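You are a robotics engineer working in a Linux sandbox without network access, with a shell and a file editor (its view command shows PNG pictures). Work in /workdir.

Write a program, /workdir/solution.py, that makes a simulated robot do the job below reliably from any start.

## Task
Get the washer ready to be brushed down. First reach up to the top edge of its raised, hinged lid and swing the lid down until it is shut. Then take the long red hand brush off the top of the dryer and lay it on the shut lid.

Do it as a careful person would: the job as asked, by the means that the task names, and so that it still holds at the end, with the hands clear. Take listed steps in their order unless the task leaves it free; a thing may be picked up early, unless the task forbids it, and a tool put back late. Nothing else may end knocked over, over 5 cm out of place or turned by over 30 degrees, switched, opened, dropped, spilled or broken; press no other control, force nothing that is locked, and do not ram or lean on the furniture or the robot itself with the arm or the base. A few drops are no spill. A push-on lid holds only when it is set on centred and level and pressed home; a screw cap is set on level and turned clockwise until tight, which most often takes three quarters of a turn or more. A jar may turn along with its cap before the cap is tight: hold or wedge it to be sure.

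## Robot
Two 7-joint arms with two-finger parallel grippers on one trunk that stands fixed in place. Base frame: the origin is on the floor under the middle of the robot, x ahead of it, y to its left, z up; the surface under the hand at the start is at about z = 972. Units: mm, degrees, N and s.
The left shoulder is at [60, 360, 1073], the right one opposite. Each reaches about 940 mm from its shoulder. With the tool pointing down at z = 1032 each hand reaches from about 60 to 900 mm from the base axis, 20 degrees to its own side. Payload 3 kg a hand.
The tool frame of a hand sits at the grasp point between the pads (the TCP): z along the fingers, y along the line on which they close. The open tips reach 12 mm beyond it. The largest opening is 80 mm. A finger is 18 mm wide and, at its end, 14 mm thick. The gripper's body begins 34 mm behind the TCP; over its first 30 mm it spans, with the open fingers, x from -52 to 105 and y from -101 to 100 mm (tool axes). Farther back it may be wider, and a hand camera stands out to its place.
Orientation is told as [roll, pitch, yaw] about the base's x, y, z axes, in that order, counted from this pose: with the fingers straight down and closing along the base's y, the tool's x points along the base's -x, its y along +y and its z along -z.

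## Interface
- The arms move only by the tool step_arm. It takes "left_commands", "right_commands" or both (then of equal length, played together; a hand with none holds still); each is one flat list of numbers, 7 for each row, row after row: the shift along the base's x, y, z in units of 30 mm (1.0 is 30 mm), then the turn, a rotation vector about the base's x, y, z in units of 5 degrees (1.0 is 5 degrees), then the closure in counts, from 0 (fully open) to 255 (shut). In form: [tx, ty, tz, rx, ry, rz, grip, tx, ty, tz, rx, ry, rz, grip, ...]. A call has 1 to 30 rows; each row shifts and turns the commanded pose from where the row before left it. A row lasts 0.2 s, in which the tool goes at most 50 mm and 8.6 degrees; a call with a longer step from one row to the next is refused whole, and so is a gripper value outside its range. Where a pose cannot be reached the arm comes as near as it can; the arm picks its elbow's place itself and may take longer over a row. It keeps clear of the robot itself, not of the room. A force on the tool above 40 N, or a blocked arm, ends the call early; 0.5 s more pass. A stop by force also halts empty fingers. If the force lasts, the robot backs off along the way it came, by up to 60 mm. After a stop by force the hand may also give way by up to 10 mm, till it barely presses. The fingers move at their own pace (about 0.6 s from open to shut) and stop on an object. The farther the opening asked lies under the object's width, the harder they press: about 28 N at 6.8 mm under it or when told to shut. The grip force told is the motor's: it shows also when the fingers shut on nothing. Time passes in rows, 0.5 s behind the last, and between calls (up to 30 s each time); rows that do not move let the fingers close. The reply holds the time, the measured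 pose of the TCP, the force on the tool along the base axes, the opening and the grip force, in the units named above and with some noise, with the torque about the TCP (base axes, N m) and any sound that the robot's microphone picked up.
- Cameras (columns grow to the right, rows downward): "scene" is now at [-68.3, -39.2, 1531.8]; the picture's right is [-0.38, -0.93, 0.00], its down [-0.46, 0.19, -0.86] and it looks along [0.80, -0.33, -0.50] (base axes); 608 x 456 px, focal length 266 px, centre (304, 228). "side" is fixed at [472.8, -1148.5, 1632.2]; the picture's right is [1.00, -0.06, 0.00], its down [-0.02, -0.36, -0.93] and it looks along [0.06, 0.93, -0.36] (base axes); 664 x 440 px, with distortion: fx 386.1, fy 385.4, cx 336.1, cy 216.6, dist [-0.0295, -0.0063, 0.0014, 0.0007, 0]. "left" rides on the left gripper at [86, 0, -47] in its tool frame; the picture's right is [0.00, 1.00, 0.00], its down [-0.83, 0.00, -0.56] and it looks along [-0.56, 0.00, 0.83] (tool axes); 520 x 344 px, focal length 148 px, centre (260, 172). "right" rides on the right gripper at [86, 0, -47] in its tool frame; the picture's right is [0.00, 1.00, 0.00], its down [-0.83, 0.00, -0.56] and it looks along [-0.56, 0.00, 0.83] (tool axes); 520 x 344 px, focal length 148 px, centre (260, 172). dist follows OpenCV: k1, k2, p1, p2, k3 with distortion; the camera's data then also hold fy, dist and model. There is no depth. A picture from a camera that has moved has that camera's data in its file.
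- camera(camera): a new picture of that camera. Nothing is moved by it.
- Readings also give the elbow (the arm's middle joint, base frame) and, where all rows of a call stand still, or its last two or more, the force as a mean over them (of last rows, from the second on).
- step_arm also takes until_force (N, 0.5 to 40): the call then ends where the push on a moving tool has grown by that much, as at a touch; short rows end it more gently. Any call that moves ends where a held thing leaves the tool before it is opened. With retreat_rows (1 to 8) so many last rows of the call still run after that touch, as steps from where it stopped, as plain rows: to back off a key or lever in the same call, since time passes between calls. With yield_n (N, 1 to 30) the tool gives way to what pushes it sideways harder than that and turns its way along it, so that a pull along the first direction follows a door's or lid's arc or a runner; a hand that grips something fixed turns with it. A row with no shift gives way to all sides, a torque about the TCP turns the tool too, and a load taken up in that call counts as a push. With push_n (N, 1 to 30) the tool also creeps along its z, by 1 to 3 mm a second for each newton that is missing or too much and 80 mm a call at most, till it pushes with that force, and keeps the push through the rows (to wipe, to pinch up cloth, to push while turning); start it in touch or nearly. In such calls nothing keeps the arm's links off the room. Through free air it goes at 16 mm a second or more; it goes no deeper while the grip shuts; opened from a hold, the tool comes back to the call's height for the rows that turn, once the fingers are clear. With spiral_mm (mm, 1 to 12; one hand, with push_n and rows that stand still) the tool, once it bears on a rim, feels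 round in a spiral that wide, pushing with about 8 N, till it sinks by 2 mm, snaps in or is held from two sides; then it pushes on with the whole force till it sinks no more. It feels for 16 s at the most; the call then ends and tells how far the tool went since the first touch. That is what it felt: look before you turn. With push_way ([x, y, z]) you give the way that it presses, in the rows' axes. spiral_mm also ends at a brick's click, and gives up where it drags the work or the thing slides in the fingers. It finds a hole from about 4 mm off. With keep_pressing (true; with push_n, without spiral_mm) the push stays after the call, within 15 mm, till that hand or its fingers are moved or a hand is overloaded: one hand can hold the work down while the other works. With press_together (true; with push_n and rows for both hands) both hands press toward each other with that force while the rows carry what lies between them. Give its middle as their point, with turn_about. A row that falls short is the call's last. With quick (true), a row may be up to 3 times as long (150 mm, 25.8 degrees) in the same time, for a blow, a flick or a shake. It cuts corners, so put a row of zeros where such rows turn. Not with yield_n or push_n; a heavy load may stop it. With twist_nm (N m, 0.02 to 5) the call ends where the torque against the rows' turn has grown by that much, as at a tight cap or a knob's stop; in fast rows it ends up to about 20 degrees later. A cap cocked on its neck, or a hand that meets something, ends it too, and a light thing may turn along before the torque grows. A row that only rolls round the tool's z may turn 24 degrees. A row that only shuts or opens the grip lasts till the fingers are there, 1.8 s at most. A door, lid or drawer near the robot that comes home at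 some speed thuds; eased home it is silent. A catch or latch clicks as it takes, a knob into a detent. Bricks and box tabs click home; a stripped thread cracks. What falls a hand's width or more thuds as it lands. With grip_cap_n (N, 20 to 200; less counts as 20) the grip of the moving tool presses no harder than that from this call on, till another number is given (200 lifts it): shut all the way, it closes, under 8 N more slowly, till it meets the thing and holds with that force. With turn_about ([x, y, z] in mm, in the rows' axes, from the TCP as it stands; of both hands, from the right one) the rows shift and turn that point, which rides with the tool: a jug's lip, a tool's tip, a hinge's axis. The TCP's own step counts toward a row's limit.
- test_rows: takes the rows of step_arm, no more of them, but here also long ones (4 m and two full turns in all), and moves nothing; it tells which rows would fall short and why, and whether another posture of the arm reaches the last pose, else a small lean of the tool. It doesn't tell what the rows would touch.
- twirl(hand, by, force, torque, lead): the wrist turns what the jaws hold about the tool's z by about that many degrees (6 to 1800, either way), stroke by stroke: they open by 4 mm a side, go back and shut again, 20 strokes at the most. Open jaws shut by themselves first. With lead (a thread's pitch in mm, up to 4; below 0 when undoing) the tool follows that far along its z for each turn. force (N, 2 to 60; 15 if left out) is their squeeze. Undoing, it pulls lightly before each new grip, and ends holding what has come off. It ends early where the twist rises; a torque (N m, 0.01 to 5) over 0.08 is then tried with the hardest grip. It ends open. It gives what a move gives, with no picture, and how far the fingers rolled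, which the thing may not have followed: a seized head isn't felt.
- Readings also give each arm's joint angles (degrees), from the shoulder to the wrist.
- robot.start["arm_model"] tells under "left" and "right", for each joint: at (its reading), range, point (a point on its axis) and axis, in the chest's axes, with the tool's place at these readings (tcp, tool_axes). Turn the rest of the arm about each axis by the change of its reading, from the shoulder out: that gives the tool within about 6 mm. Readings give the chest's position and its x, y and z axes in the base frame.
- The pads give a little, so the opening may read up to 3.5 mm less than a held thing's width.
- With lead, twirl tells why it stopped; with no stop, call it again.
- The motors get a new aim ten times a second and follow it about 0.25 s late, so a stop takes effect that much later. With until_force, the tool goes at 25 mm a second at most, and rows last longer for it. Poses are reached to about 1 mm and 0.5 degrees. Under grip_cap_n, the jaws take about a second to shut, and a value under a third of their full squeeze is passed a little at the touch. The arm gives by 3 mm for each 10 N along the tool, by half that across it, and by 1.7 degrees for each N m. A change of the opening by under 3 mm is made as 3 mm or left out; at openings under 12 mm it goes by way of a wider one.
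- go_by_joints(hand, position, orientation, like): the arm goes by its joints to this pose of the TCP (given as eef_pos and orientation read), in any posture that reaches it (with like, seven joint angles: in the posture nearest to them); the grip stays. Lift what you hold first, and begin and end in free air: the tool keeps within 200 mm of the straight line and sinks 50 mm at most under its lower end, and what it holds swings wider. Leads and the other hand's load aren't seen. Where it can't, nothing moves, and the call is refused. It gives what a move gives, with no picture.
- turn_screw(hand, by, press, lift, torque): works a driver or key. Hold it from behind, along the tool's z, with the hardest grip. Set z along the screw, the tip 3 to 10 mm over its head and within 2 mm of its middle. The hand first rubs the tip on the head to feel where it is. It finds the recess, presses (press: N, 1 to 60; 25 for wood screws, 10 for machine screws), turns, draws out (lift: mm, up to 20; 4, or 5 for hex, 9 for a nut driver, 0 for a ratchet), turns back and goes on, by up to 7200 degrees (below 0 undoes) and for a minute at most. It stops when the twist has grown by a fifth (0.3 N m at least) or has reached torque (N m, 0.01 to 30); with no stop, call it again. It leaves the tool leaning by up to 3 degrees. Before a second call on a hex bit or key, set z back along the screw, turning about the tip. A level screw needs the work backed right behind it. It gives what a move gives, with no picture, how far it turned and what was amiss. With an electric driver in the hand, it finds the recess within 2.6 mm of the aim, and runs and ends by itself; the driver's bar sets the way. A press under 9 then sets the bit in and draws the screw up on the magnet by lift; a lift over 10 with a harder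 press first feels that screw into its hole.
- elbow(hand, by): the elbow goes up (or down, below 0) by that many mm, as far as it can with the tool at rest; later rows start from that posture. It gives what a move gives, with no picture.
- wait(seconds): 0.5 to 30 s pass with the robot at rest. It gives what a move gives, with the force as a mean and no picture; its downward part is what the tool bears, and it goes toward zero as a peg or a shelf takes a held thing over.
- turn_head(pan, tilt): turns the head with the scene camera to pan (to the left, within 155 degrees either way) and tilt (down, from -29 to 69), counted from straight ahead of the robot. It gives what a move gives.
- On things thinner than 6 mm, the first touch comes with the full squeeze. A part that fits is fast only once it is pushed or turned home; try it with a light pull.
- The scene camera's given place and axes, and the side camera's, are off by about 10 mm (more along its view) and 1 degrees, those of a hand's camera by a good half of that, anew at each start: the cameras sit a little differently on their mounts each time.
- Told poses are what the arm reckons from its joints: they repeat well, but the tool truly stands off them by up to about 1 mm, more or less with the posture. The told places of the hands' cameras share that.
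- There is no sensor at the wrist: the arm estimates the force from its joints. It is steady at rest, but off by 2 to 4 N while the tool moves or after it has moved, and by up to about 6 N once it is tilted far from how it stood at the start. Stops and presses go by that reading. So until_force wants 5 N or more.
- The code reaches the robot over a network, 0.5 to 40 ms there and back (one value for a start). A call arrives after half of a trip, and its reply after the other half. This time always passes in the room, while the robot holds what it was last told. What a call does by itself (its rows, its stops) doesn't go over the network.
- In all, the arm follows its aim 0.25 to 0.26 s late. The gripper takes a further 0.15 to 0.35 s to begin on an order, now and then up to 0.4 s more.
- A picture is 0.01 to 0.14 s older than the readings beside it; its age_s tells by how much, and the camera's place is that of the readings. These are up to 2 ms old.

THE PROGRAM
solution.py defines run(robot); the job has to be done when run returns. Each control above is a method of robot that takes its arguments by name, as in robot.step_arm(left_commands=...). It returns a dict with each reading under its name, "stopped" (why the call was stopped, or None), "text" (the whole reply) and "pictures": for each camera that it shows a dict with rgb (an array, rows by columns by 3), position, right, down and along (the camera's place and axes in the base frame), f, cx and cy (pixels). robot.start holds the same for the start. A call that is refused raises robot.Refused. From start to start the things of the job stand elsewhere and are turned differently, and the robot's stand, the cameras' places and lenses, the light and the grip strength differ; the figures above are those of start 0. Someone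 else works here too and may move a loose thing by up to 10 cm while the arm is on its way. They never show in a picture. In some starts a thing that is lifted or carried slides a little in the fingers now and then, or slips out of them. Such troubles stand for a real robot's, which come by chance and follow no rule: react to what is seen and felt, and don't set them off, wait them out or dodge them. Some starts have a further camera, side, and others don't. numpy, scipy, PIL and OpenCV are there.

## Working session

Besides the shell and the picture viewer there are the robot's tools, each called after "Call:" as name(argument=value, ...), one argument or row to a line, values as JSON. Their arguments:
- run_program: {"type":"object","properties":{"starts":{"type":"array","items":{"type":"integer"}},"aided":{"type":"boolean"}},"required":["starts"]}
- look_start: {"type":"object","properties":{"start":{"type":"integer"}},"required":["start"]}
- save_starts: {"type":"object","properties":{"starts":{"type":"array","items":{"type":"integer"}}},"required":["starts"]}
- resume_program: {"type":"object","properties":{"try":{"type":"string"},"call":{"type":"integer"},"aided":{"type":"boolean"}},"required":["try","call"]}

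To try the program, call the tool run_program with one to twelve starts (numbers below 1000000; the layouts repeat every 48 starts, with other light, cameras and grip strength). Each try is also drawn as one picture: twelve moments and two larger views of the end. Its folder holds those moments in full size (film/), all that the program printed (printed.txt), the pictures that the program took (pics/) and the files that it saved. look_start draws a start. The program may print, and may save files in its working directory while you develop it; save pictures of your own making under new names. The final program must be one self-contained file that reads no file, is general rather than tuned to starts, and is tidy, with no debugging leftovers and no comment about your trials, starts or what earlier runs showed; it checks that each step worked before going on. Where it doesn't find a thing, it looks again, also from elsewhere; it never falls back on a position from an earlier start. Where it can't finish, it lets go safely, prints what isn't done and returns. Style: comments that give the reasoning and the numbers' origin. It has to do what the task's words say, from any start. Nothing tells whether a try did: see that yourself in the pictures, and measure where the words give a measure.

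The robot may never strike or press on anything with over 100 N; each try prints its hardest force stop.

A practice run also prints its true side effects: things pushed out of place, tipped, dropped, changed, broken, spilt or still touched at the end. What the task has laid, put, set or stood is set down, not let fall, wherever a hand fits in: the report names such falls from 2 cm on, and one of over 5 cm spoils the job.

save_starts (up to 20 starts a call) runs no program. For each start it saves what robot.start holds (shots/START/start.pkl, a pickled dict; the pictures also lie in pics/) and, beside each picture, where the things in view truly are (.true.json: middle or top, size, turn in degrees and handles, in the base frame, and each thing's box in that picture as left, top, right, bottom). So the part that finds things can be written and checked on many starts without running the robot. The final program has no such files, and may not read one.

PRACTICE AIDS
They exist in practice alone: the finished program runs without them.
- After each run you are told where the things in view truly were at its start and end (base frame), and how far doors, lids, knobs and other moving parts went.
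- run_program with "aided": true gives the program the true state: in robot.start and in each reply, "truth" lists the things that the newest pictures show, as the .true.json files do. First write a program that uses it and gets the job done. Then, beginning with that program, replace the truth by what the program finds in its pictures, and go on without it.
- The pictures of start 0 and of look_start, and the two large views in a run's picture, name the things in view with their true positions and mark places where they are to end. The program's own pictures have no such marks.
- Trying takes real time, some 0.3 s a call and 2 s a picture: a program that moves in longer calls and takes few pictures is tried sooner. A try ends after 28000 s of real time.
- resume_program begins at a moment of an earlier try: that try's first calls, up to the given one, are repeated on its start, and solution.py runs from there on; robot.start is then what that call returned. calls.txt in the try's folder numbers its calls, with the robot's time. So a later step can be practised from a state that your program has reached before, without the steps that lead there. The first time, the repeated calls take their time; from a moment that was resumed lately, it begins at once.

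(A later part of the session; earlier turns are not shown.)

```bash
cd /workdir; cat dev/p2_view.py dev/p3_washer.py
```

```text
# ---------------------------------------------------------------------------- the cameras

class View:
    """One picture with its camera. The mount corrects the camera's told place:
    a shift in mm and a turn in degrees, both in the camera's own axes."""

    def __init__(self, picture, mount=None):
        self.picture = picture
        self.origin = np.array(picture["position"], float)
        self.axes = np.array([picture["right"], picture["down"], picture["along"]], float)
        self.mount = np.zeros(6) if mount is None else mount
        # Steps in the logarithm of the brightness hardly depend on the exposure.
        rgb = np.array(picture["rgb"][:, :, :3], np.float32)
        self.shade = np.log(cv2.GaussianBlur(rgb.mean(axis=2), (0, 0), 0.7) + 12)
        white = np.median(rgb[self.shade >= np.median(self.shade)], axis=0)  # the machines
        self.rgb = rgb * white.mean() / (white + 1)                          # without the colour cast
        self.clear = np.ones(self.shade.shape, np.uint8)  # 0 where the hand itself is in the way

    def project(self, points, mount=None):
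        """Pixels (column, row) of base-frame points; far outside for those behind the camera."""
        mount = self.mount if mount is None else mount
        local = ((points - self.origin) @ self.axes.T - mount[:3]) @ turn(mount[3:], 1)
        x, y = np.moveaxis(local[..., :2] / np.maximum(local[..., 2:], 1), -1, 0)
        lens = self.picture
        if lens.get("dist") is not None:
            k1, k2, p1, p2, k3 = lens["dist"]
            r2 = np.minimum(x * x + y * y, 5)  # the polynomial folds back far outside the picture
            gain = 1 + r2 * (k1 + r2 * (k2 + r2 * k3))
            x, y = (x * gain + 2 * p1 * x * y + p2 * (r2 + 2 * x * x),
                    y * gain + 2 * p2 * x * y + p1 * (r2 + 2 * y * y))
        pixels = np.stack([lens["cx"] + lens["f"] * x, lens["cy"] + lens.get("fy", lens["f"]) * y], -1)
        return np.where(local[..., 2:] > 1, np.clip(pixels - 0.5, -9999, 9999), -9999)

    def inside(self, pixels, margin=2):
        size = np.array(self.shade.shape[::-1])
        return np.all((pixels > margin) & (pixels < size - 1 - margin), axis=-1)


def sample(image, pixels):
    """The image's values at fractional pixels; outside it, those of its border."""
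    return map_coordinates(image, [pixels[..., 1], pixels[..., 0]], order=1, mode="nearest")


def corners(*spans):
    return np.array(list(itertools.product(*spans)), float)


# The black pad on each open finger, in tool axes, from close pictures of the hand.
PAD = ((-9.0, 9.0), (41.0, 49.2), (-4.3, 11.5))


def find_mount(view, arm):
    """A hand camera sits some 5 mm off its told place. The shift that lays both open pads
    on their dark outlines in the picture corrects that. Returns (mount, contrast)."""
    points, normals = [], []
    for side in (1, -1):
        box = arm.position + (corners(*PAD) * [1, side, 1]) @ arm.attitude.T
        pixels = view.project(box, np.zeros(6))
        ring = cv2.convexHull(pixels.astype(np.float32), returnPoints=False).ravel()
        for a, b in zip(ring, np.roll(ring, 1)):
            along = pixels[b] - pixels[a]
            outward = unit(along[::-1] * [1, -1])
            outward *= np.sign(outward @ (pixels[a] - pixels.mean(axis=0)))
            for share in np.linspace(0, 1, int(np.linalg.norm(along) / 2) + 2)[1:-1]:
                points.append(box[a] + share * (box[b] - box[a]))
                normals.append(outward)
    points, normals = np.array(points), np.array(normals)
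    best = np.zeros(3)
    for step, count, probe in ((2.0, 10, 3.0), (0.4, 5, 1.5)):
        shifts = best + corners(*[step * np.arange(-count, count + 1)] * 3) * [1, 1, 1.6]
        pixels = view.project(points - (shifts @ view.axes)[:, None], np.zeros(6))
        steps = sample(view.shade, pixels + probe * normals) - sample(view.shade, pixels - probe * normals)
        contrast = np.clip(steps, -0.7, 0.7).mean(axis=1)
        best = shifts[np.argmax(contrast)]
    return np.r_[best, 0, 0, 0], contrast.max()


def mask_hand(view, arm):
    """Mark the open fingers and the gripper's body, which hide what is behind them."""
    finger = np.vstack([corners(*PAD), corners((-12, 12), (45, 85), [-34])])
    for body in (finger, finger * [1, -1, 1], corners((-32, 22), (-101, 101), (-34, -45))):
        pixels = view.project(arm.position + body @ arm.attitude.T)
        cv2.fillConvexPoly(view.clear, cv2.convexHull(np.int32(pixels)), 0)


def hand_view(arm, picture=None, calibrate=False):
    """A view from the open hand. Calibrate only with nothing dark close to the pads."""
    if picture is None:
        picture = arm.robot.camera(camera=arm.name)["pictures"][arm.name]
    view = View(picture)
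    if calibrate:
        mount, contrast = find_mount(view, arm)
        if contrast > 0.25:  # pads that are laid right give 0.35 or more
            arm.mounts.append(mount)
    if arm.mounts:
        view.mount = np.median(arm.mounts, axis=0)
    mask_hand(view, arm)
    return view


def head_views(robot):
    """Views from the head, turned across all that lies in front of the robot."""
    for pan in (0, -35, 35):
        robot.turn_head(pan=pan, tilt=35)
        yield View(robot.camera(camera="scene")["pictures"]["scene"])


# ----------------------------------------------------------------------------- the washer

# The machines' shapes were measured from pictures and by touch. Washer axes: the origin is the
# middle of the hinge, x points to the back, y along the hinge to the left, z up.
TOP = 972.0                            # height of the tops, as the task gives it
HINGE_RISE = 12.0                      # the hinge's axis lies this far above the tops
TOPS_X, TOPS_Y = (-600.0, 90.0), (-1090.0, 350.0)  # both tops: the dryer stands to the right
DRYER_X, DRYER_Y = (-430.0, 70.0), (-1050.0, -390.0)  # the flat part of the dryer's top
SOAP_HEIGHT = 30.0                     # a bar of soap lies on the dryer
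RIM_X, RIM_Y, RIM_Z = (-394.0, -13.3), (-242.0, 255.6), -38.8  # lower rim of the dark opening
# On the lid, r runs from the hinge to the free edge and n from its middle plane outward.
LID_LENGTH, LID_HALF_WIDTH, LID_FACE = 402.0, 278.0, 8.0
LIP_R, LIP_N = 416.0, -2.0             # lower edge of the lip, which is 220 mm wide
BUMPERS = ((382.1, -10.2, 243.5), (382.1, -10.2, -248.5))  # r, n, y of two black dots inside


class Washer:
    """The washer's place: the middle of its hinge and its turn about the vertical."""

    def __init__(self, hinge, yaw):
        self.hinge, self.yaw, self.axes = np.array(hinge, float), yaw, turn(Z, yaw)
        self.top = self.hinge[2] - HINGE_RISE
        self.lid_top = self.hinge[2] + LID_FACE
        # The soap's sides as rows of (outward x, outward y, offset); nowhere until it is seen.
        self.soap = np.array([[0, 0, np.inf]])

    def at(self, local):
        return self.hinge + np.asarray(local, float) @ self.axes.T

    def local(self, points):
        return (points - self.hinge) @ self.axes

    def has_on_top(self, point):
        x, y, _ = self.local(point)
        return TOPS_X[0] < x < TOPS_X[1] and TOPS_Y[0] < y < TOPS_Y[1]

    def lid_margin(self, points):
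        """How far inside the shut lid's outline the points lie; below 0 they are off it."""
        x, y, _ = np.moveaxis(self.local(points), -1, 0)
        return np.min([-x, LID_LENGTH + x, LID_HALF_WIDTH - np.abs(y)], axis=0)

    def surface(self, points):
        """Height of what lies under the points once the lid is shut. The soap counts 4 mm wider
        than it looks, which is about how well it is placed."""
        on_soap = np.all(points[..., :2] @ self.soap[:, :2].T + self.soap[:, 2] < 4, axis=-1)
        return np.where(self.lid_margin(points) > 0, self.lid_top, self.top + SOAP_HEIGHT * on_soap)

    def on_lid(self, angle, r, n, y):
        """Base-frame point of the lid when it stands open by the angle."""
        cos, sin = np.cos(np.radians(angle)), np.sin(np.radians(angle))
        return self.at(np.stack(np.broadcast_arrays(n * sin - r * cos, y, n * cos + r * sin), -1))


def search_opening(view):
    """Look all over the tops' plane for the opening, a dark rectangle in a bright frame.
    Returns (washer, score); the score is the brightness step at the second weakest side."""
    cell, probe = 5.0, 4  # mm a cell; the step is taken over 20 mm to either side of an edge
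    xs, ys = np.arange(-100, 1400, cell), np.arange(-1100, 1100, cell)
    grid = corners(xs, ys, [TOP + HINGE_RISE + RIM_Z]).reshape(len(xs), len(ys), 3)
    deep, wide = (int(round((span[1] - span[0]) / cell)) for span in (RIM_X, RIM_Y))
    best = (-np.inf, None, 0.0)
    for yaw in range(-24, 25, 3):
        pixels = view.project(grid @ turn(Z, yaw).T)
        flat = np.where(view.inside(pixels), sample(view.shade, pixels), np.nan)
        sides = []
        for axis, across, along in ((0, deep, wide), (1, wide, deep)):
            step = np.nan_to_num(np.roll(flat, -probe, axis) - np.roll(flat, probe, axis))
            size = (along, 3) if axis == 0 else (3, along)
            rise = cv2.blur(np.clip(step, -0.6, 0.6), size)
            sides += [np.roll(rise, -(across // 2), axis), -np.roll(rise, across // 2, axis)]
        sides = np.sort(sides, axis=0)
        total = sides.sum(axis=0) + sides[0] + sides[1]  # weak sides count twice
        peak = np.unravel_index(np.argmax(total), total.shape)
        if total[peak] > best[0]:
            hinge = turn(Z, yaw) @ (grid[peak] - [np.mean(RIM_X), np.mean(RIM_Y), RIM_Z])
            best = (total[peak], Washer(hinge, yaw), sides[1][peak])
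    return best[1:]


def fit_opening(view, washer):
    """Lay the rim on its edges in a picture from above. The rim's known size gives the height.
    Returns (washer, share of the rim's points that lie within a pixel of an edge)."""
    xs, ys = (np.linspace(*span, 27)[1:-1] for span in (RIM_X, RIM_Y))
    rim = np.vstack([corners(RIM_X, ys, [RIM_Z]), corners(xs, RIM_Y, [RIM_Z])])
    outward = np.vstack([corners((-1, 1), 0 * ys, [0]), corners(0 * xs, (-1, 1), [0])])
    state = np.r_[washer.hinge, washer.yaw, 0, 0, 0]  # the last three turn the camera

    def project(state, points=rim):
        return view.project(Washer(state[:3], state[3]).at(points), view.mount + np.r_[0, 0, 0, state[4:]])

    for reach in (9, 4, 2):  # pixels searched to either side of the rim
        pixels = project(state)
        normals = (project(state, rim + np.cross(outward, Z)) - pixels)[:, ::-1] * [1, -1]
        normals *= np.sum((project(state, rim + outward) - pixels) * normals, axis=1, keepdims=True)
        normals /= np.linalg.norm(normals, axis=1, keepdims=True) + 1e-9
        probes = pixels[:, None] + np.arange(-reach, reach, 0.1)[:, None] * normals[:, None]
        steps = sample(view.shade, probes + normals[:, None]) - sample(view.shade, probes - normals[:, None])
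        edges = probes[np.arange(len(rim)), steps.argmax(axis=1)]
        seen = view.inside(edges) & (steps.max(axis=1) > 0.12)

        def misfit(state):  # a third of a degree on the mount weighs as much as a pixel
            return np.r_[np.sum((project(state) - edges) * normals, axis=1)[seen], 3 * state[4:]]

        state = least_squares(misfit, state, loss="soft_l1", f_scale=0.4).x
    return Washer(state[:3], state[3]), np.sum(np.abs(misfit(state)[:-3]) < 1) / len(rim)


def find_lid_angle(view, washer):
    """The angle at which both bumpers fall on dark dots. Returns (angle, the weaker dot's depth)."""
    ring = cv2.circle(np.zeros((11, 11), np.uint8), (5, 5), 5, 1)
    dots = cv2.erode(view.shade, ring) - view.shade  # how much darker than all that is around it
    # The hinge and the camera may be some mm off, and a camera that is turned a little shifts
    # the two dots unequally along the lid. The angle shows in how far apart they are.
    angles, slack = np.arange(75, 108, 0.2), np.arange(-12, 12.5, 0.5)
    angle, across, along = np.meshgrid(angles, slack, slack, indexing="ij")
    depths = np.array([sample(dots, view.project(washer.on_lid(angle, r + along, n, y + across))).max(axis=2)
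                       for r, n, y in BUMPERS])
    best = np.unravel_index(np.argmax(depths.sum(axis=0) + depths.min(axis=0)), depths.shape[1:])
    return angles[best[0]], depths.min(axis=0)[best]
```

```bash
cd /workdir; cat dev/p4_brush.py dev/p5_lid.py
```

```text
# ------------------------------------------------------------------------------ the brush

def loft(*sections):
    """Corners of a convex body from (x, half width, bottom, top) cross sections."""
    angles = np.radians(np.arange(22.5, 360, 45))
    ring = np.stack([0 * angles, np.cos(angles), np.sin(angles)], -1) / np.cos(angles[0])
    return np.vstack([[x, 0, (low + high) / 2] + ring * [0, half, (high - low) / 2]
                      for x, half, low, high in sections])


# The brush in its own axes, measured from pictures at close range: it stands on its bristles,
# and x runs from the middle of its length toward the head.
HEAD = loft((-17, 15, 43, 60), (-12, 17, 43, 60), (100, 17, 43, 60), (139, 12.5, 43, 60))
HANDLE = loft((-141, 7, 61, 69), (-106, 10.5, 54, 73), (8, 11, 48, 66))
BRISTLES = np.vstack([corners((-6, 132), (-12, 12), [43]), corners((-12, 142), (-18, 18), [0])])
BRUSH_HALF_LENGTH = 142.0
BALANCE_X = 35.0  # about where it balances
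# Head and bristles make a block, 36 wide and 62 high, over this span in x and with this middle.
BLOCK_X, BLOCK_MIDDLE = (-12.0, 135.0), np.array([0, 0, 31.0])
# For each roll that the brush can rest in: how far its underside lies below the block's middle.
UNDERSIDE_X = (-141, -110, -18, -12, 8, 12, 142)
UNDERSIDES = {0: (-30, -23, -19, 31, 31, 31, 31), 90: (7, 11, 11, 18, 18, 18, 18),
              180: (38, 44, 37, 36, 35, 29, 29)}


class Brush:
    """The brush at rest on the machines, where it may also lean on the shut lid or the soap. The
    yaw is the way that its head points; it stands at a roll of 0, or lies at 90, -90 or 180."""

    def __init__(self, washer, x, y, yaw, roll):
        self.yaw, self.roll, self.axes = yaw, roll, turn(Z, yaw)
        self.foot = np.array([x, y, washer.top])
        xs = np.linspace(-BRUSH_HALF_LENGTH, BRUSH_HALF_LENGTH, 48)
        spine = np.c_[xs, 0 * xs, 29 * (xs < BLOCK_X[0])] @ turn(X, roll).T  # the handle is 29 mm higher
        support = washer.surface(self.at(spine)) + np.interp(xs, UNDERSIDE_X, UNDERSIDES[abs(roll)])
        # It settles at the tilt that brings its balance point lowest.
        tilts = np.linspace(-20, 20, 81)
        slopes = np.sin(np.radians(tilts))
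        heights = (support + np.outer(slopes, xs)).max(axis=1)
        best = np.argmin(heights - slopes * BALANCE_X)
        self.middle, self.tilt = np.array([x, y, heights[best]]), tilts[best]
        self.own_axes = self.axes @ turn(Y, self.tilt) @ turn(X, roll)

    def at(self, local):
        """Base-frame points from level axes under the brush."""
        return self.foot + np.asarray(local, float) @ self.axes.T

    def on_brush(self, own):
        """Base-frame points from the brush's own axes."""
        return self.middle + (own - BLOCK_MIDDLE) @ self.own_axes.T

    def outline(self):
        return self.on_brush(np.vstack([HEAD, HANDLE, BRISTLES]))


def soap_colour(view):
    """Patches of a full yellow. Bristles are paler, and reach it only in specks."""
    red, green, blue = np.moveaxis(cv2.GaussianBlur(view.rgb, (0, 0), 1), -1, 0)
    yellow = (green - blue > 0.31 * (green + 10)) & (green > 0.7 * red) & (green < 1.1 * red)
    yellow = cv2.morphologyEx(np.uint8(yellow) * view.clear, cv2.MORPH_OPEN, np.ones((5, 5), np.uint8))
    _, labels = cv2.connectedComponents(yellow)
    return yellow * (np.bincount(labels.ravel()) > 120)[labels]


def note_soap(view, washer):
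    """Where the soap is in full view, renew its outline. Seen at a slant, its patch reaches too
    far one way at the height of its top and the other way at its foot: what both share counts."""
    yellow, sides = soap_colour(view), []
    for height in (0, SOAP_HEIGHT):
        grid = washer.at(corners(np.arange(*DRYER_X, 3), np.arange(*DRYER_Y, 3), [height - HINGE_RISE]))
        points = grid[sample(yellow, view.project(grid)) > 0]
        if len(points) > 0:  # the brush may cut the patch in two; the bar is 106 mm across its corners
            points = points[np.linalg.norm(points - np.median(points, axis=0), axis=1) < 110]
        if len(points) < 100 or not view.inside(view.project(points), 4).all():
            return
        sides.append(ConvexHull(points[:, :2]).equations)
    washer.soap = np.vstack(sides)


def brush_colours(view):
    """How red and how bristly each pixel looks, from 0 to 1. Wood and the orange rack are told
    from red by their green. Bristles are straw coloured, or show as thin dark lines."""
    red, green, blue = np.moveaxis(view.rgb, -1, 0)
    plastic = np.clip(((red - green) / (red + 10) - 0.2) / 0.35, 0, 1) * (green - blue < 0.2 * red)
    red, green, blue = np.moveaxis(cv2.GaussianBlur(view.rgb, (0, 0), 1), -1, 0)
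    straw = np.clip(((green - blue) / (green + 10) - 0.1) / 0.12, 0, 1)
    lines = np.clip(cv2.morphologyEx(view.shade, cv2.MORPH_BLACKHAT, np.ones((7, 7), np.uint8)) / 0.2 - 1, 0, 1)
    bristly = np.maximum(straw, lines) * (red - green < 0.35 * red)
    bristly = cv2.morphologyEx(bristly, cv2.MORPH_CLOSE, np.ones((7, 7), np.uint8))  # fill their gaps
    return np.stack([plastic, bristly * (1 - soap_colour(view))], -1) * view.clear[..., None]


def overlap(view, colours, brush):
    """Shared over joint area of the brush's colours in the picture and the brush as drawn.
    Red may show between the bristles, and straw colour beside them may be soap or wood."""
    parts = [(view.project(brush.on_brush(part)), colour)
             for part, colour in ((BRISTLES, (0, 1)), (HEAD, (1, 0)), (HANDLE, (1, 0)))]
    if (view.origin - brush.on_brush(43 * Z)) @ brush.own_axes[:, 2] < 0:
        parts.reverse()  # the camera is on the bristles' side, so they are drawn last
    pixels = np.vstack([part for part, _ in parts])
    left, top = np.maximum(pixels.min(axis=0) - 20, 0).astype(int)
    right, bottom = np.maximum(pixels.max(axis=0) + 20, 0).astype(int)
    seen, clear = colours[top:bottom, left:right], view.clear[top:bottom, left:right]
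    if seen.size == 0:
        return 0.0
    drawn = np.zeros((3 * seen.shape[0], 3 * seen.shape[1], 2), np.float32)  # three times as fine
    for part, colour in parts:
        ahead = part[part[:, 0] > -9999]
        if len(ahead) > 2:
            cv2.fillConvexPoly(drawn, cv2.convexHull(np.int32(3 * (ahead - [left, top]) + 1.5)), colour)
    drawn = cv2.resize(drawn, clear.shape[::-1], interpolation=cv2.INTER_AREA) * clear[..., None]
    red, straw = np.moveaxis(drawn, -1, 0)
    shared = np.minimum(drawn, seen).sum(axis=(0, 1))
    joint = np.array([np.maximum(red, seen[..., 0] * (1 - straw)).sum(), straw.sum()])
    weights = [1, 0.5]  # the ragged bristles tell less than the sharp red edges
    return shared @ weights / (joint @ weights + 10)


def fit_brush(view, colours, washer, guess, rounds=120):
    """Shift and turn the guess until it covers the colours best. Returns (brush, overlap)."""
    def moved(change):
        x, y, _ = guess.at([change[0], change[1], 0])
        return Brush(washer, x, y, guess.yaw + change[2], guess.roll)

    simplex = np.vstack([np.zeros(3), np.diag([12.0, 5.0, 3.0])])
    fit = minimize(lambda change: -overlap(view, colours, moved(change)), np.zeros(3), method="Nelder-Mead",
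                   options={"initial_simplex": simplex, "maxfev": rounds, "xatol": 0.2, "fatol": 0.002})
    return moved(fit.x), -fit.fun


def search_brush(view, washer):
    """Look for the brush on both tops, in each way that it can rest. Returns (brush, overlap)."""
    note_soap(view, washer)
    colours, cell = brush_colours(view), 4.0
    xs, ys = np.arange(*TOPS_X, cell), np.arange(*TOPS_Y, cell)
    grid = washer.at(corners(xs, ys, [0]))
    fits = []
    for roll in (0, 90, -90, 180):
        middle = Brush(washer, 0, 0, 0, roll).on_brush(HANDLE).mean(axis=0) - washer.top * Z
        grid[:, 2] = washer.surface(grid) + middle[2]
        pixels = view.project(grid)
        flat = (view.inside(pixels, 0) & (sample(colours[..., 0], pixels) > 0.5)).reshape(len(xs), len(ys))
        _, labels = cv2.connectedComponents(np.uint8(flat))
        areas = np.bincount(labels.ravel())[1:] * cell ** 2
        for label in np.argsort(-areas)[:2]:
            if areas[label] < 600:  # a quarter of the handle
                continue
            points = grid[labels.ravel() == label + 1, :2]
            centre = points.mean(axis=0)
            axis = np.linalg.svd(points - centre, full_matrices=False)[2][0]
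            along = (points - centre) @ axis
            # Either end may be cut off or hidden, and either may be the head.
            for shift, sign in itertools.product(
                    (along.min() + BRUSH_HALF_LENGTH, along.max() - BRUSH_HALF_LENGTH), (1, -1)):
                yaw = np.degrees(np.arctan2(sign * axis[1], sign * axis[0]))
                x, y = centre + shift * axis - (turn(Z, yaw) @ (middle[1] * Y))[:2]
                fits.append(fit_brush(view, colours, washer, Brush(washer, x, y, yaw, roll), rounds=25))
    fits = [fit_brush(view, colours, washer, guess) for guess, _ in sorted(fits, key=lambda fit: -fit[1])[:4]]
    # Red things beyond the machines or at the picture's border must not pass for it.
    fits = [(brush, score) for brush, score in fits
            if washer.has_on_top(brush.at(BALANCE_X * X)) and view.inside(view.project(brush.middle))]
    return max(fits, key=lambda fit: fit[1], default=(None, 0.0))


# ----------------------------------------------------------------------- shutting the lid

OPENING_SCORE = 0.4  # the opening scores 0.45 to 0.6, other dark patches 0.3 at most
RIM_SHARE = 0.6      # a rim that is laid right has some 90 % of its points on an edge


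def locate_washer(robot, left, right):
    """Find the washer roughly from afar, then measure it with the left hand over its opening."""
    first = [View(robot.start["pictures"]["scene"]), hand_view(left, robot.start["pictures"]["left"], True)]
    for view in itertools.chain(first, head_views(robot)):
        rough, score = search_opening(view)
        if score < OPENING_SCORE:
            continue
        go_to_lookout(right, rough, DRYER_LOOKOUT)  # the lid could graze that hand where it starts
        for place in ((-275, 60, 290), (-300, -20, 330)):  # from here the whole rim is in view
            left.swing_to(left.within_reach(rough.at(place), rough.axes @ DOWN), rough.axes @ DOWN)
            above = hand_view(left, calibrate=True)
            washer, share = fit_opening(above, search_opening(above)[0])
            if share > RIM_SHARE:
                return washer
    raise GiveUp("the washer's opening was not found")


def measure_lid(arm, washer):
    """The angle of the raised lid, from in front of its top edge; None if it is not up."""
    attitude = washer.axes @ turn(Y, -60) @ DOWN
    for place in ((-170, 40, 380), (-230, -20, 390)):
        arm.swing_to(washer.at(place), attitude)
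        angle, depth = find_lid_angle(hand_view(arm, calibrate=True), washer)
        if depth > 0.15:  # the bumpers are about 0.4 darker than the lid around them
            return angle
    return None


class LidHold:
    """Poses of an open hand that has the lid's lip between its fingers, one above the other.

    The upper finger hooks over the lip and draws the lid off its rest. From some 85 degrees
    on the lid tips forward by its own weight and lies on the lower finger, which eases it
    down. The slope is the angle of the fingers below the level.
    """

    DEPTH = 23.0  # mm of finger beyond the lip's edge: midway between the tip and the palm
    CAGE = 52.0   # an opening that leaves the lid some 20 mm of play between the slanted fingers

    def __init__(self, washer, y, last_slope):
        self.washer, self.y, self.last_slope = washer, y, last_slope

    def pose(self, angle, slope, across, opening=OPEN):
        attitude = self.washer.axes @ turn(Y, slope - 90) @ turn(Z, -90) @ DOWN
        edge = self.washer.on_lid(angle, LIP_R, LIP_N, self.y)
        return edge + attitude @ [0, across, self.DEPTH - TIP], attitude, opening

    def hooked(self, angle, press):
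        """The upper pad lies on the lip's edge, or that many mm into it."""
        return self.pose(angle, 30, -OPEN / 2 - press)

    def carried(self, angle, slope, opening=OPEN):
        """The lid lies on the lower finger: on its tip while the lid is the steeper of the two,
        else with the lip or, 14 mm behind that, its own edge. It is 6 mm thicker below the lip."""
        lean = np.radians(angle - slope)
        if lean > 0:
            below = (6 + self.DEPTH * np.sin(lean)) / np.cos(lean)
        else:
            below = max(0, 14 * np.sin(lean) + 6 * np.cos(lean))
        return self.pose(angle, slope, opening / 2 - below, opening)

    def approach(self, angle):
        position, attitude, _ = self.hooked(angle, -18)
        return [(position - 150 * self.washer.axes[:, 0], attitude), (position, attitude)]

    def pull(self, angle):
        return [self.hooked(step, 3) for step in np.linspace(angle - 3, min(82, angle - 6), 3)]

    def tip_over(self):
        """The hand turns until its fingers lie along the lid. They narrow, and the upper pad
        leaves the lip only so far that its tip stays 15 mm inside the lip's arc: a lid that
        lags is then drawn along, and the finger cannot come down on its edge."""
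        steps = ((79, 38, 0), (74, 48, 8), (67, 56, 26))  # lid angle, slope, gap over the lip
        return ([self.pose(angle, slope, gap - self.CAGE / 2, self.CAGE) for angle, slope, gap in steps]
                + [self.carried(60, 60, self.CAGE)])

    def lower(self):
        """Down to where the lid is 1 degree over its catch and the finger clear of the ledge."""
        return [self.carried(angle, self.last_slope) for angle in (50, 40, 30, 20, 12, 6, 3.2)]


def plan_hold(arm, washer, angle):
    """A place on the lip and a last slope with which the arm can follow the whole swing.

    The lid ends close to the shoulder, so a place to the side is easier on the elbow. Below
    a slope of 55 degrees the gripper's body would come down on the washer's front.
    """
    places = sorted((85, -85), key=lambda y: abs(arm.shoulder[1] - 200 - washer.at([0, y, 0])[1]))
    for last_slope, y in itertools.product((57, 62, 68), places):
        hold = LidHold(washer, y, last_slope)
        way = hold.approach(angle) + hold.pull(angle) + hold.tip_over() + hold.lower()
        joints = arm.posture(*way[0])
        if joints is not None and arm.follows(way, joints):
            return hold
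    raise GiveUp("the arm cannot follow the lid's swing")


def swing_lid(arm, washer, angle):
    """Take the lid by its top edge and ease it down. Returns whether it came along."""
    hold = plan_hold(arm, washer, angle)
    front, above = hold.approach(angle)
    forward = washer.axes[:, 0]
    arm.swing_to(*front)
    # The lip's height is known to some 3 mm, so the touch is expected within 12 mm.
    if arm.move(above, speed=100) or not arm.move(hold.hooked(angle, 12), until_force=8):
        arm.move(above, front, speed=100)
        return False
    arm.move(*hold.pull(angle), speed=35, rest=2)
    arm.move(*hold.tip_over(), speed=60, spin=15)

    # With the fingers along the lid, a pinch tells whether it lies between them: it is 16 mm thick.
    arm.move(hold.carried(60, 60, 16), speed=25)
    arm.set_opening(0)
    held = 6 < arm.width < 25
    arm.set_opening(16)
    arm.move(hold.carried(60, 60), speed=25)
    if not held:
        arm.shift(-120 * forward + 40 * Z, speed=80)
        return False

    way = hold.lower()
    if arm.move(*way[:-2], speed=110) or arm.move(*way[-2:], speed=40):
        raise GiveUp(f"the lid was blocked on its way down: {arm.reply['stopped']}")
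    arm.shift(-35 * forward, speed=25)  # the finger slides out and the lid sinks on its catch
    arm.shift(-10 * forward + 100 * Z)
    return True


def press_lid(arm, washer):
    """The lid waits on its catch, 13 mm up at the front. Press it home with the shut finger
    tips, then feel its height. Returns whether it is shut."""
    attitude = washer.axes @ turn(Z, -90) @ DOWN
    y = np.clip(washer.local(arm.position)[1], -85, 85)
    shut = washer.on_lid(0, LID_LENGTH - 30, LID_FACE, y) + TIP * Z
    arm.swing_to(shut + 130 * Z, attitude)
    arm.move((shut + 30 * Z, attitude, 0), rest=2)
    is_shut = False
    for force in (20, 32, 36):  # a catch takes up to about 25 N
        # The arm gives 3 mm for 10 N, which is what the aim below the lid allows for.
        arm.move((shut - 0.3 * force * Z, attitude), speed=12, until_force=force)
        arm.move((shut + 24 * Z, attitude), speed=60)
        touched = arm.move((shut - 10 * Z, attitude), speed=12, until_force=6)
        is_shut = bool(touched) and abs(arm.position[2] - shut[2]) < 6.5
        if is_shut or not touched:
            break
    arm.move((shut + 30 * Z, attitude), (shut + 160 * Z, attitude, OPEN), rest=2)
    return is_shut


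def opening_shows(arm, washer):
    """Whether the dark opening is still to be seen from above, that is, the lid is still up."""
    arm.swing_to(washer.at([-330, 60, 330]), washer.axes @ DOWN)
    return fit_opening(hand_view(arm), washer)[1] > RIM_SHARE


def shut_lid(arm, washer):
    for _ in range(4):
        angle = measure_lid(arm, washer)
        is_down = not opening_shows(arm, washer) if angle is None else swing_lid(arm, washer, angle)
        if is_down and press_lid(arm, washer):
            return
    raise GiveUp("the lid did not shut")
```

```bash
cd /workdir; cat dev/p6_job.py
```

```text
# ----------------------------------------------------------------------- moving the brush

# Places in washer axes for a hand that looks down on the dryer, between the machines or on the lid.
DRYER_LOOKOUT, GAP_LOOKOUT, LID_LOOKOUT = (-330, -640, 290), (-400, -330, 290), (-300, 0, 290)
SEEN = 0.55     # overlap from which a fit counts: the brush gives 0.7 to 0.95 from a hand's camera
HOVER = 180.0   # height of the TCP over the tops for the close look
# The bristles travel this far over the dryer: 15 mm over the soap, 25 mm over the lid, and
# low enough for a slip to do no harm.
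CARRY = 45.0
SQUEEZE = 8.0   # mm asked under a thing's width: the full grip, yet empty fingers shut no farther
# Corners of the fingers, the gripper's body and its camera, in tool axes.
HAND = np.vstack([corners((-9, 9), (-54, 54), [TIP]), corners((-22, 22), (-101, 101), (-34, -100)),
                  corners((-52, 105), (-45, 45), (-45, -100))])
# Grips for each rest, the best first: the TCP in the brush's own axes, the width there, and the
# leans toward the handle's end that keep the gripper's body off the brush. Standing, it is held
# by the head, near its balance point. Lying, the handle is easier to get round.
GRIPS = {0: [((x, 0, 51), 36, (0, 6, -6, 12, -12)) for x in (35, 55, 15, 80)],
         90: [((x, 0, 60), 22, (0, -6, 10, 20)) for x in (-42, -55, -70)]
             + [((x, 0, 30), 61, (0, 6, -6)) for x in (35, 70)],
         180: [((x, 0, 49), 22, (12, 22)) for x in (-45, -58, -70)]
              + [((-45, 0, 44), 22, [0])] + [((x, 0, 26), 24, (0, 6, -6)) for x in (35, 70)]}
# The attitude is the hand's as it grips; in the unrolled one the brush hangs as it lay before.
Grasp = collections.namedtuple("Grasp", "position attitude unrolled width opening")


def go_to_lookout(arm, washer, place):
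    attitude = washer.axes @ DOWN
    arm.swing_to(arm.within_reach(washer.at(place), attitude), attitude)


def park(arm, washer):
    """Out of the other arm's way and clear of everything: the right hand high over the dryer,
    the left one high up beside its shoulder."""
    if arm.name == "right":
        go_to_lookout(arm, washer, DRYER_LOOKOUT)
    else:
        arm.swing_to(arm.shoulder + [280, 190, 300], DOWN)


def locate_brush(arm, washer, right):
    """Look from where the hand is, then from the other lookouts and from the head."""
    def views():
        yield hand_view(arm, calibrate=not arm.mounts)
        if arm is not right:
            go_to_lookout(arm, washer, LID_LOOKOUT)
            yield hand_view(arm)
            park(arm, washer)
        for place in (GAP_LOOKOUT, LID_LOOKOUT, DRYER_LOOKOUT):
            go_to_lookout(right, washer, place)
            yield hand_view(right, calibrate=True)
        yield from head_views(arm.robot)

    for view in views():
        brush, score = search_brush(view, washer)
        if score > SEEN:
            return brush
    raise GiveUp("the brush was not found on the machines")


def clears_consoles(washer, position, attitude):
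    """The consoles rise from 42 mm (washer) and 87 mm (dryer) behind the hinge and lean back
    by 0.48 mm a mm. Their dials stand out by 16 mm; 12 mm more are kept as a margin."""
    x, y, z = washer.local(position + HAND @ attitude.T).T
    return np.all(x < np.where(y > -365, 42, 87) + 0.48 * (z + HINGE_RISE) - 28)


def grasps(arm, washer, brush, tries):
    """The grips that the arm reaches, the best first. Each new try begins with another one.

    The hand stands upright if it can. Where the brush is far off or close to a console, the
    hand leans along the brush or rolls across it, back toward the shoulder.
    """
    grips = GRIPS[abs(brush.roll)]
    # The wrist has the most room at a yaw of about 75 degrees toward the other arm.
    easy = -75 * np.sign(arm.shoulder[1])
    yaws = sorted((brush.yaw, brush.yaw + 180), key=lambda yaw: abs((yaw - easy + 180) % 360 - 180))
    choices = [(5 * flip + 4 * ((rank - tries) % len(grips)) + abs(lean) / 2 + roll, yaw, own, width, lean, roll)
               for flip, yaw in enumerate(yaws) for rank, (own, width, leans) in enumerate(grips)
               for lean in leans for roll in (0, 4, 8, 14, 22, 30)]
    along, across = brush.axes.T[:2]
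    for _, yaw, own, width, lean, roll in sorted(choices):
        position, opening = brush.on_brush(np.array(own)), min(OPEN, 2 * width + 8)
        axis = along * np.sign((position - arm.shoulder) @ across)
        attitude = turn(axis, roll) @ turn(across, brush.tilt - lean) @ turn(Z, yaw) @ DOWN
        # The finger tips, 14 mm thick, keep 4 mm over the surface all the way as they shut;
        # 9 mm higher they still grip.
        tips = position + corners((-9, 9), np.linspace(-1, 1, 9) * (opening / 2 + 14), [TIP]) @ attitude.T
        lift = max(0, (washer.surface(tips) + 4 - tips[:, 2]).max())
        position = position + lift * Z
        if (lift < 9 and clears_consoles(washer, position, attitude)
                and arm.posture(position + CARRY * Z, attitude) is not None):
            # Rolled fingers tilt the brush by up to 4 degrees before friction locks it. That is
            # taken back, because on its bristles it topples from about 8 degrees.
            yield Grasp(position, attitude, turn(axis, -min(3.5, roll / 3)) @ attitude, width, opening)


def plan_carry(arm, washer, brush, grasp):
    """Poses that take the held brush to above the lid's middle, or as near to it as the arm
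    gets, or None. The last one is where the brush touches down."""
    position, untilt = grasp.position, turn(brush.axes[:, 1], -brush.tilt)
    level = untilt @ grasp.unrolled
    own = (position - brush.middle) @ brush.own_axes + BLOCK_MIDDLE
    middle = washer.at([-LID_LENGTH / 2, 0, LID_FACE])
    rest_height = Brush(washer, *middle[:2], brush.yaw, brush.roll).on_brush(own)[2]
    lifted = np.r_[position[:2], rest_height - washer.lid_top + washer.top + CARRY]
    # The brush first comes forward to where its handle, 180 mm long, swings clear of the consoles.
    clear = lifted - max(0, washer.local(lifted)[0] + 170) * washer.axes[:, 0]
    clear = arm.within_reach(clear, level)
    inward = unit((arm.shoulder - middle) * [1, 1, 0])
    options = []
    for swing, distance in itertools.product(range(-90, 91, 15), range(0, 400, 15)):
        laid = Brush(washer, *(middle + distance * inward)[:2], brush.yaw + swing, brush.roll)
        if washer.lid_margin(laid.at([[x, 0, 0] for x in BLOCK_X])).min() > 30:
            overhang = max(0, 30 - washer.lid_margin(laid.outline()).min())
            # Lengthwise to the gap between the machines, a brush that slipped could fall into it.
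            lengthwise = abs(laid.axes[:, 0] @ washer.axes[:, 1]) < 0.5 and washer.lid_margin(position) < 0
            options.append((distance + 0.3 * abs(swing) + 2 * overhang + 100 * lengthwise, laid))
    joints = arm.posture(position + CARRY * Z, grasp.attitude)
    for _, laid in sorted(options, key=lambda option: option[0]):
        down, turned = laid.on_brush(own), laid.own_axes @ brush.own_axes.T @ grasp.unrolled
        over = np.r_[down[:2], lifted[2]]
        way = [(lifted, untilt @ grasp.attitude), (clear, level), (clear, turned), (over, turned), (down, turned)]
        if arm.posture(over, turned) is not None and arm.follows(way, joints):
            return way
    return None


def plan_move(arm, washer, brush, tries):
    """The best of the first few grips from which there is a way to the lid: (grasp, way)."""
    for grasp in itertools.islice(grasps(arm, washer, brush, tries), 8):
        way = plan_carry(arm, washer, brush, grasp)
        if way is not None:
            return grasp, way
    return None, None


def has_moved(before, after, tolerance):
    """Whether the head has shifted across the fingers by over the tolerance, or the brush
    has shifted along them by twice that, turned or rolled over."""
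    along, across, _ = np.abs((after.at(BALANCE_X * X) - before.at(BALANCE_X * X)) @ before.axes)
    turned = abs((after.yaw - before.yaw + 180) % 360 - 180)
    return across > tolerance or along > 2 * tolerance or turned > tolerance or after.roll != before.roll


def holds(arm):
    return arm.width > arm.opening + 3


def let_go(arm, washer):
    """Open the fingers 15 mm clear of either side, go straight up out of the brush's way, and on
    to the hover height, where they open fully."""
    arm.set_opening(min(OPEN, arm.width + 30))
    position, attitude = arm.aim
    above = arm.within_reach(np.r_[position[:2], washer.top + HOVER], attitude)
    arm.move((position + np.clip(above[2] - position[2], 0, 35) * Z, attitude), (above, attitude, OPEN),
             speed=120, rest=3)


def hover_over(arm, brush, attitude):
    """The camera sees some 130 mm to its own side of the TCP, so a little that way from the
    brush's middle all of the brush is in view."""
    position = brush.foot + 20 * attitude[:, 0] * [1, 1, 0] + HOVER * Z
    arm.swing_to(arm.within_reach(position, attitude), attitude)


def pick_up(arm, washer, brush, tries):
    """Get the fingers round the brush and shut them. Someone may move it meanwhile, so it is
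    looked at from above and again from just over it. Returns the way to the lid, or None with
    the hand open and raised."""
    rough, _ = plan_move(arm, washer, brush, tries)
    if rough is None:
        raise GiveUp("the brush lies out of reach")
    hover_over(arm, brush, rough.attitude)
    seen, score = search_brush(hand_view(arm), washer)
    if score < SEEN or has_moved(brush, seen, 20):
        return None
    brush = seen
    grasp, way = plan_move(arm, washer, brush, tries)
    if grasp is None:
        return None
    if np.linalg.norm(turn_between(rough.attitude, grasp.attitude)) > 45:
        hover_over(arm, brush, grasp.attitude)

    # At 45 mm up the tips are just over the brush; from there on, any touch ends the descent.
    position, attitude = grasp[:2]
    if not arm.move((position + CARRY * Z, attitude), speed=100):
        view = hand_view(arm)
        seen, score = fit_brush(view, brush_colours(view), washer, brush)
        if score > SEEN and not has_moved(brush, seen, 8):
            if grasp.opening < OPEN:
                arm.set_opening(grasp.opening)
            arm.move((position, attitude), until_force=10)
            if arm.position[2] > position[2] + 6:
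                arm.shift(10 * Z, speed=50)  # off what is in the way: opening would drag it along
            else:
                arm.set_opening(grasp.width - SQUEEZE)
                if holds(arm) and arm.width < grasp.width + 6:
                    return way
    let_go(arm, washer)
    return None


def set_down(arm, height):
    """Lower the hand until what it holds stands on something, at about this height of the TCP.
    A touch that comes early may be the end of a brush that hangs askew: a firmer push levels it.
    Returns whether the brush was set down from the grip that it was taken in."""
    position, attitude = arm.aim
    for force in (8, 14):
        touched = arm.move((np.r_[position[:2], height - 12], attitude), until_force=force)
        if not touched or not holds(arm) or arm.position[2] < height + 4:
            break
    return bool(touched) and holds(arm) and arm.position[2] < height + 12


def carry(arm, washer, way):
    """Take the held brush along the way and set it down. Returns whether it stayed in the hand."""
    stopped = arm.move(way[0], speed=80) or not holds(arm) or arm.move(*way[1:-1], speed=120, spin=35)
    if stopped:
        arm.move(rest=3)  # fingers that have lost the brush need this long to show it
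    lowest = way[-1][0][2] - (washer.lid_top - washer.top) * bool(stopped)
    laid = holds(arm) and set_down(arm, lowest) and not stopped
    let_go(arm, washer)
    return laid


def lay_brush(left, right, washer):
    """Pick, carry, set down and look, until the brush is seen to lie well on the lid. One that
    slipped onto the lid is picked up and laid anew. The left hand takes over where the lid's
    middle is too far off for the right one."""
    middle = washer.at([-LID_LENGTH / 2, 0, LID_FACE])
    arm, laid, tries = right, False, 0
    for _ in range(20):
        brush = locate_brush(arm, washer, right)
        done = laid and washer.lid_margin(brush.outline()).min() > 20
        if done and (arm is left or np.linalg.norm(brush.foot - middle) < 120):
            return
        nearer = left if washer.local(brush.foot)[1] > -LID_HALF_WIDTH and brush.foot[1] > 0 else right
        if done and plan_move(nearer, washer, brush, 0)[0] is None:
            return
        if nearer is not arm:
            park(arm, washer)
            arm = nearer
        way = pick_up(arm, washer, brush, tries // 2)
        tries = tries + 1 if way is None else 0
        if way is not None:
            laid = carry(arm, washer, way)
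    raise GiveUp("the brush did not come to lie on the lid")


def clear_hands(arms, washer):
    """Let go of whatever is held, once it is supported, and take both hands away."""
    for arm in arms:
        try:
            if holds(arm):
                set_down(arm, washer.top + 18)
            if arm.opening < OPEN or arm.position[2] < washer.top + HOVER - 10:
                let_go(arm, washer)
            park(arm, washer)
        except (GiveUp, arm.robot.Refused) as trouble:
            print(f"The {arm.name} hand could not be taken away: {trouble}")


def run(robot):
    left, right = Arm(robot, "left"), Arm(robot, "right")
    washer, undone = None, "the lid is not shut and the brush is not on it"
    try:
        washer = locate_washer(robot, left, right)
        shut_lid(left, washer)
        undone = "the lid is shut, but the brush is not laid on it"
        park(left, washer)
        lay_brush(left, right, washer)
        print("Done: the lid is shut and the brush lies on it.")
    except Exception as trouble:  # whatever the reason, the hands still have to let go and leave
        print(f"Not done: {undone} ({type(trouble).__name__}: {trouble}).")
    if washer is not None:
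        clear_hands((left, right), washer)
```

```bash
cd /workdir; cat dev/x.py; cat dev/t16.py; cat dev/t17.py; cat dev/dbg.py; cat dev/z.py; cat dev/y.py; ls runs | tail -12; nproc
```

```text
def run(robot):
    import pickle
    left, right = Arm(robot, "left"), Arm(robot, "right")
    washer = locate_washer(robot, left, right);shut_lid(left, washer);park(left, washer)
    rng=np.random.default_rng(int(abs(washer.hinge.sum())*100))
    D=[];T={}
    def snap(tag):
        r=robot.camera(camera='right');T.update({t['name']:t for t in r.get('truth',[])})
        p=r['pictures']['right'];v=hand_view(right,p,calibrate=tag=='look')
        D.append(dict(tag=tag,pic=p,mount=v.mount,pos=right.position,att=right.attitude,hinge=washer.hinge,yaw=washer.yaw,brush=T.get('hand brush'),soap=T.get('laundry soap bar')))
        return v
    try:
      for k in range(4):
        go_to_lookout(right,washer,DRYER_LOOKOUT);snap('look');go_to_lookout(right,washer,GAP_LOOKOUT);b,sc=search_brush(snap('look'),washer)
        t=T['hand brush'];print(t['centre'],t['yaw'],t['tilt'],end=' | ')
        if k:
            seen=set()
            for flip in (0,180):
                for lean in (0,15):
                    A=turn(b.axes[:,1],-lean)@turn(Z,b.yaw+flip)@DOWN
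                    try: hover_over(right,b,A);snap('hover')
                    except Exception: continue
                    for x in ((-45,35) if lean==0 else (-45,)):
                        if abs(b.roll)==180 and lean==0 and x<0: continue
                        own=np.array([x,0,(60 if x<0 else 30) if abs(b.roll)==90 else (49 if x<0 else 26) if b.roll else 51])
                        p=b.on_brush(own)+52*Z
                        if right.posture(p,A) is not None and clears_consoles(washer,p,A): right.move((p,A));snap('close');right.move((np.r_[p[:2],washer.top+HOVER],A))
        if k==3: break
        way=None
        for t in range(6):
            b=locate_brush(right,washer,right);way=pick_up(right,washer,b,t)
            if way: break
        off=way[0][0]-b.foot;S=np.array(T['laundry soap bar']['centre'])
        sw=(rng.uniform(-70,70)-b.yaw+90)%180-90;A=turn(Z,sw)@way[1][1]
        if k==2: p=S+turn(Z,b.yaw+sw)@[rng.uniform(-110,110),rng.uniform(-30,30),0]
        else: p=washer.at([-230,-170,0])
        p=p+turn(Z,sw)@off;p[2]=way[0][0][2]+(12 if k<2 else 0)
        right.move(way[0],way[1],(p,A),speed=120)
        a=rng.choice([25,-25]) if b.roll==0 else -35*np.sign(b.roll)*(k<2)
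        right.move((p,turn(turn(Z,b.yaw+sw)@X,a)@A));let_go(right,washer)
    except Exception as e: print('FAILED',repr(e))
    pickle.dump(D,open('data.pkl','wb'));print(len(D))
from common import *
import numpy as np,re,cv2,json
g=code('p1_motion','p2_view','p3_washer','p4_brush','p5_lid','p6_job')
class A: pass
def views(d):
    L=open(f'/workdir/runs/{d}/log.txt').read()
    m=re.search(r'fit_opening -> \(W\(\[([^\]]*)\],([-\d.]+)\)',L);W=g['Washer']([float(x) for x in m.group(1).split()],float(m.group(2)))
    mt=np.array([float(x) for x in re.findall(r'find_mount -> \(\[([^\]]*)\]',L)[-1].split()])
    for f in sorted(glob.glob(f'/workdir/runs/{d}/pics/*_right.png'))[1:]:
        v=g['View'](loadpic(f),mt)
        C=np.array([[0,1,0],[-0.8290,0,-0.5592],[-0.5592,0,0.8290]])
        a=A();a.attitude=v.axes.T@C;a.position=v.origin-a.attitude@[86,0,-47]
        g['mask_hand'](v,a)
        yield f,v,W,a
def soap(W):
    P=g['corners'](np.arange(300,1000,2),np.arange(-1100,200,2),[0]);P=P[W.surface(P)>W.top+25]
    return f"soap {P.mean(0)[:2].round()} {np.ptp(P,axis=0)[:2]}" if len(P) else 'soap -'
if __name__=='__main__':
  for f,v,W,a in list(views(sys.argv[1]))[int(sys.argv[2]):int(sys.argv[3])]:
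    t=time.time();b,sc=g['search_brush'](v,W)
    print(f[-13:-10],round(a.position[2]-W.top),(b.foot[:2].round(),round(b.yaw),b.roll,b.tilt) if b else None,round(sc,2),soap(W),'%.1fs'%(time.time()-t))
from t16 import *
ims=[];names=[]
for f,v,W,a in views(sys.argv[1]):
    if f[-13:-10] not in sys.argv[2:]: g["note_soap"](v,W);continue
    b,sc=g['search_brush'](v,W);im=cv2.imread(f);c=im.copy()
    c[g['soap_colour'](v)>0]=(0,255,255)
    if b:
      for part,col in((g['BRISTLES'],(255,255,0)),(g['HEAD'],(0,255,0)),(g['HANDLE'],(0,255,0))):
        cv2.polylines(c,[cv2.convexHull(np.int32(v.project(b.on_brush(part))))],True,col,1)
    ims+=[im,c];names+=[f[-13:-10],'%.2f'%sc]
cv2.imwrite('/workdir/dev/m1.png',mont(ims,4,0.7,names))


# ---- development only
import time as _t
_LOG=open('log.txt','w') if __name__!='offline' else None
np.set_printoptions(precision=1,suppress=True,linewidth=220)
def _show(v):
    if isinstance(v,np.ndarray) and v.ndim==2 and v.shape!=(3,3): return f"pts{len(v)}"
    if isinstance(v,Washer): return f"W({v.hinge},{v.yaw:.2f})"
    if isinstance(v,Brush): return f"B({v.foot},{v.yaw:.1f},{v.roll}) "
    if isinstance(v,LidHold): return f"Hold({v.y},{v.last_slope})"
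    if isinstance(v,np.ndarray) and v.shape==(3,3): return str(Rotation.from_matrix(v@DOWN).as_euler('xyz',degrees=True).round())
    if isinstance(v,(tuple,list)): return '('+', '.join(_show(x) for x in v)+')'
    if isinstance(v,(float,np.floating)): return f"{v:.2f}"
    return str(v)
def _wrap(name):
    f=globals()[name]
    def g(*a,**k):
        t=_t.process_time();r=f(*a,**k)
        if not(name=='fit_brush' and _DEPTH[0]): print(f"{name} -> {_show(r)} [{_t.process_time()-t:.1f}s]",file=_LOG,flush=True)
        return r
    globals()[name]=g
_DEPTH=[0]
_sb=search_brush
def search_brush(*a):
    _DEPTH[0]=1
    try: return _sb(*a)
    finally: _DEPTH[0]=0
for _n in 'search_opening fit_opening find_lid_angle find_mount plan_hold swing_lid press_lid search_brush fit_brush plan_move set_down carry'.split(): _wrap(_n)
def _wrapm(name):
    f=getattr(Arm,name)
    def g(self,*a,**k):
        r=f(self,*a,**k);L=self.reply
        ex=[l for l in L['text'].split('\n') if l.startswith('heard')]
        print(f"  {L['clock']} {self.name} {name} {self.position} err{self.position-self.aim[0]} F{L[self.name+'_contact_force']} w{self.width} q{self.joints.round().astype(int)} {(L['stopped'] or '')[:110]} {ex or ''}",file=_LOG,flush=True)
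        return r
    setattr(Arm,name,g)
_wrapm('move');_wrapm('swing_to')

def run(robot):
    left, right = Arm(robot, "left"), Arm(robot, "right")
    washer = locate_washer(robot, left, right);shut_lid(left, washer);park(left, washer)
    rng=np.random.default_rng(int(abs(washer.hinge.sum())*100))
    def tr(tag):
        T={}
        for cam in ('right','scene'):
            T.update({t['name']:t for t in robot.camera(camera=cam).get('truth',[])})
        b=[T[n] for n in ('hand brush','laundry soap bar') if n in T]
        print('TRUTH',tag,[((washer.local(np.array(t['centre'])).round()+[0,0,12]).astype(int).tolist(),t['yaw'],t['tilt']) for t in b],file=_LOG,flush=True)
        return T
    robot.turn_head(pan=-25,tilt=35)
    for k in range(4):
        try:
            go_to_lookout(right,washer,DRYER_LOOKOUT);S=np.array(tr('pre')['laundry soap bar']['centre'])
            way=None;go_to_lookout(right,washer,GAP_LOOKOUT)
            for t in range(4):
                b=locate_brush(right,washer,right);way=pick_up(right,washer,b,t//2)
                if way: break
            off=way[0][0]-b.foot
            sw=(rng.uniform(-70,70)-b.yaw+90)%180-90
            A=turn(Z,sw)@way[1][1];p=S+turn(Z,b.yaw+sw)@[rng.uniform(-110,110),rng.uniform(-75,75),0]+turn(Z,sw)@off;p[2]=way[0][0][2]
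            right.move(way[0],way[1],(p,A),speed=120)
            A=turn(turn(Z,b.yaw+sw)@X,rng.choice([0,0,10,-10]))@A
            right.move((p,A));let_go(right,washer);tr('dropped')
            lay_brush(left,right,washer);tr('laid');park(left,washer)
        except Exception as e: print('FAILED',k,repr(e));print('TRUTH FAILED',repr(e),file=_LOG);clear_hands((left,right),washer)

def run(robot):
    left, right = Arm(robot, "left"), Arm(robot, "right")
    washer = locate_washer(robot, left, right);shut_lid(left, washer);park(left, washer)
    rng=np.random.default_rng(int(abs(washer.hinge.sum())*100))
    def tr(tag):
        r=robot.camera(camera='right')
        b=[t for t in r.get('truth',[]) if t['name']=='hand brush']
        print('TRUTH',tag,[(washer.local(np.array(t['centre'])).round()+[0,0,12],t['yaw'],t['tilt']) for t in b],file=_LOG,flush=True)
    for k in range(4):
        try:
            way=None
            for t in range(4):
                go_to_lookout(right,washer,GAP_LOOKOUT);b=locate_brush(right,washer,right);way=pick_up(right,washer,b,t)
                if way: break
            A=way[2][1];own=(way[-1][0]-washer.at([-201,0,0]))
            off=way[0][0]-b.foot
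            yaw=rng.choice([-90,90])+rng.uniform(-50,50)
            sw=(yaw-b.yaw+90)%180-90
            A=turn(Z,sw)@way[1][1];p=washer.at([-250,rng.uniform(-370,-240),0])+turn(Z,sw)@off;p[2]=way[0][0][2]
            right.move(way[0],way[1],(p,A),speed=120)
            A=turn(turn(Z,b.yaw+sw)@X,rng.choice([0,14,-14,22,-22]))@A
            right.move((p,A));let_go(right,washer);tr('dropped')
            lay_brush(left,right,washer);tr('laid');park(left,washer)
        except Exception as e: print('FAILED',k,repr(e));print('TRUTH FAILED',repr(e),file=_LOG);clear_hands((left,right),washer)
026_start27
027_start27
028_start27
029_start27
030_start1
030_start21
030_start22
030_start24
030_start26
030_start3
030_start30
030_start31
2
```

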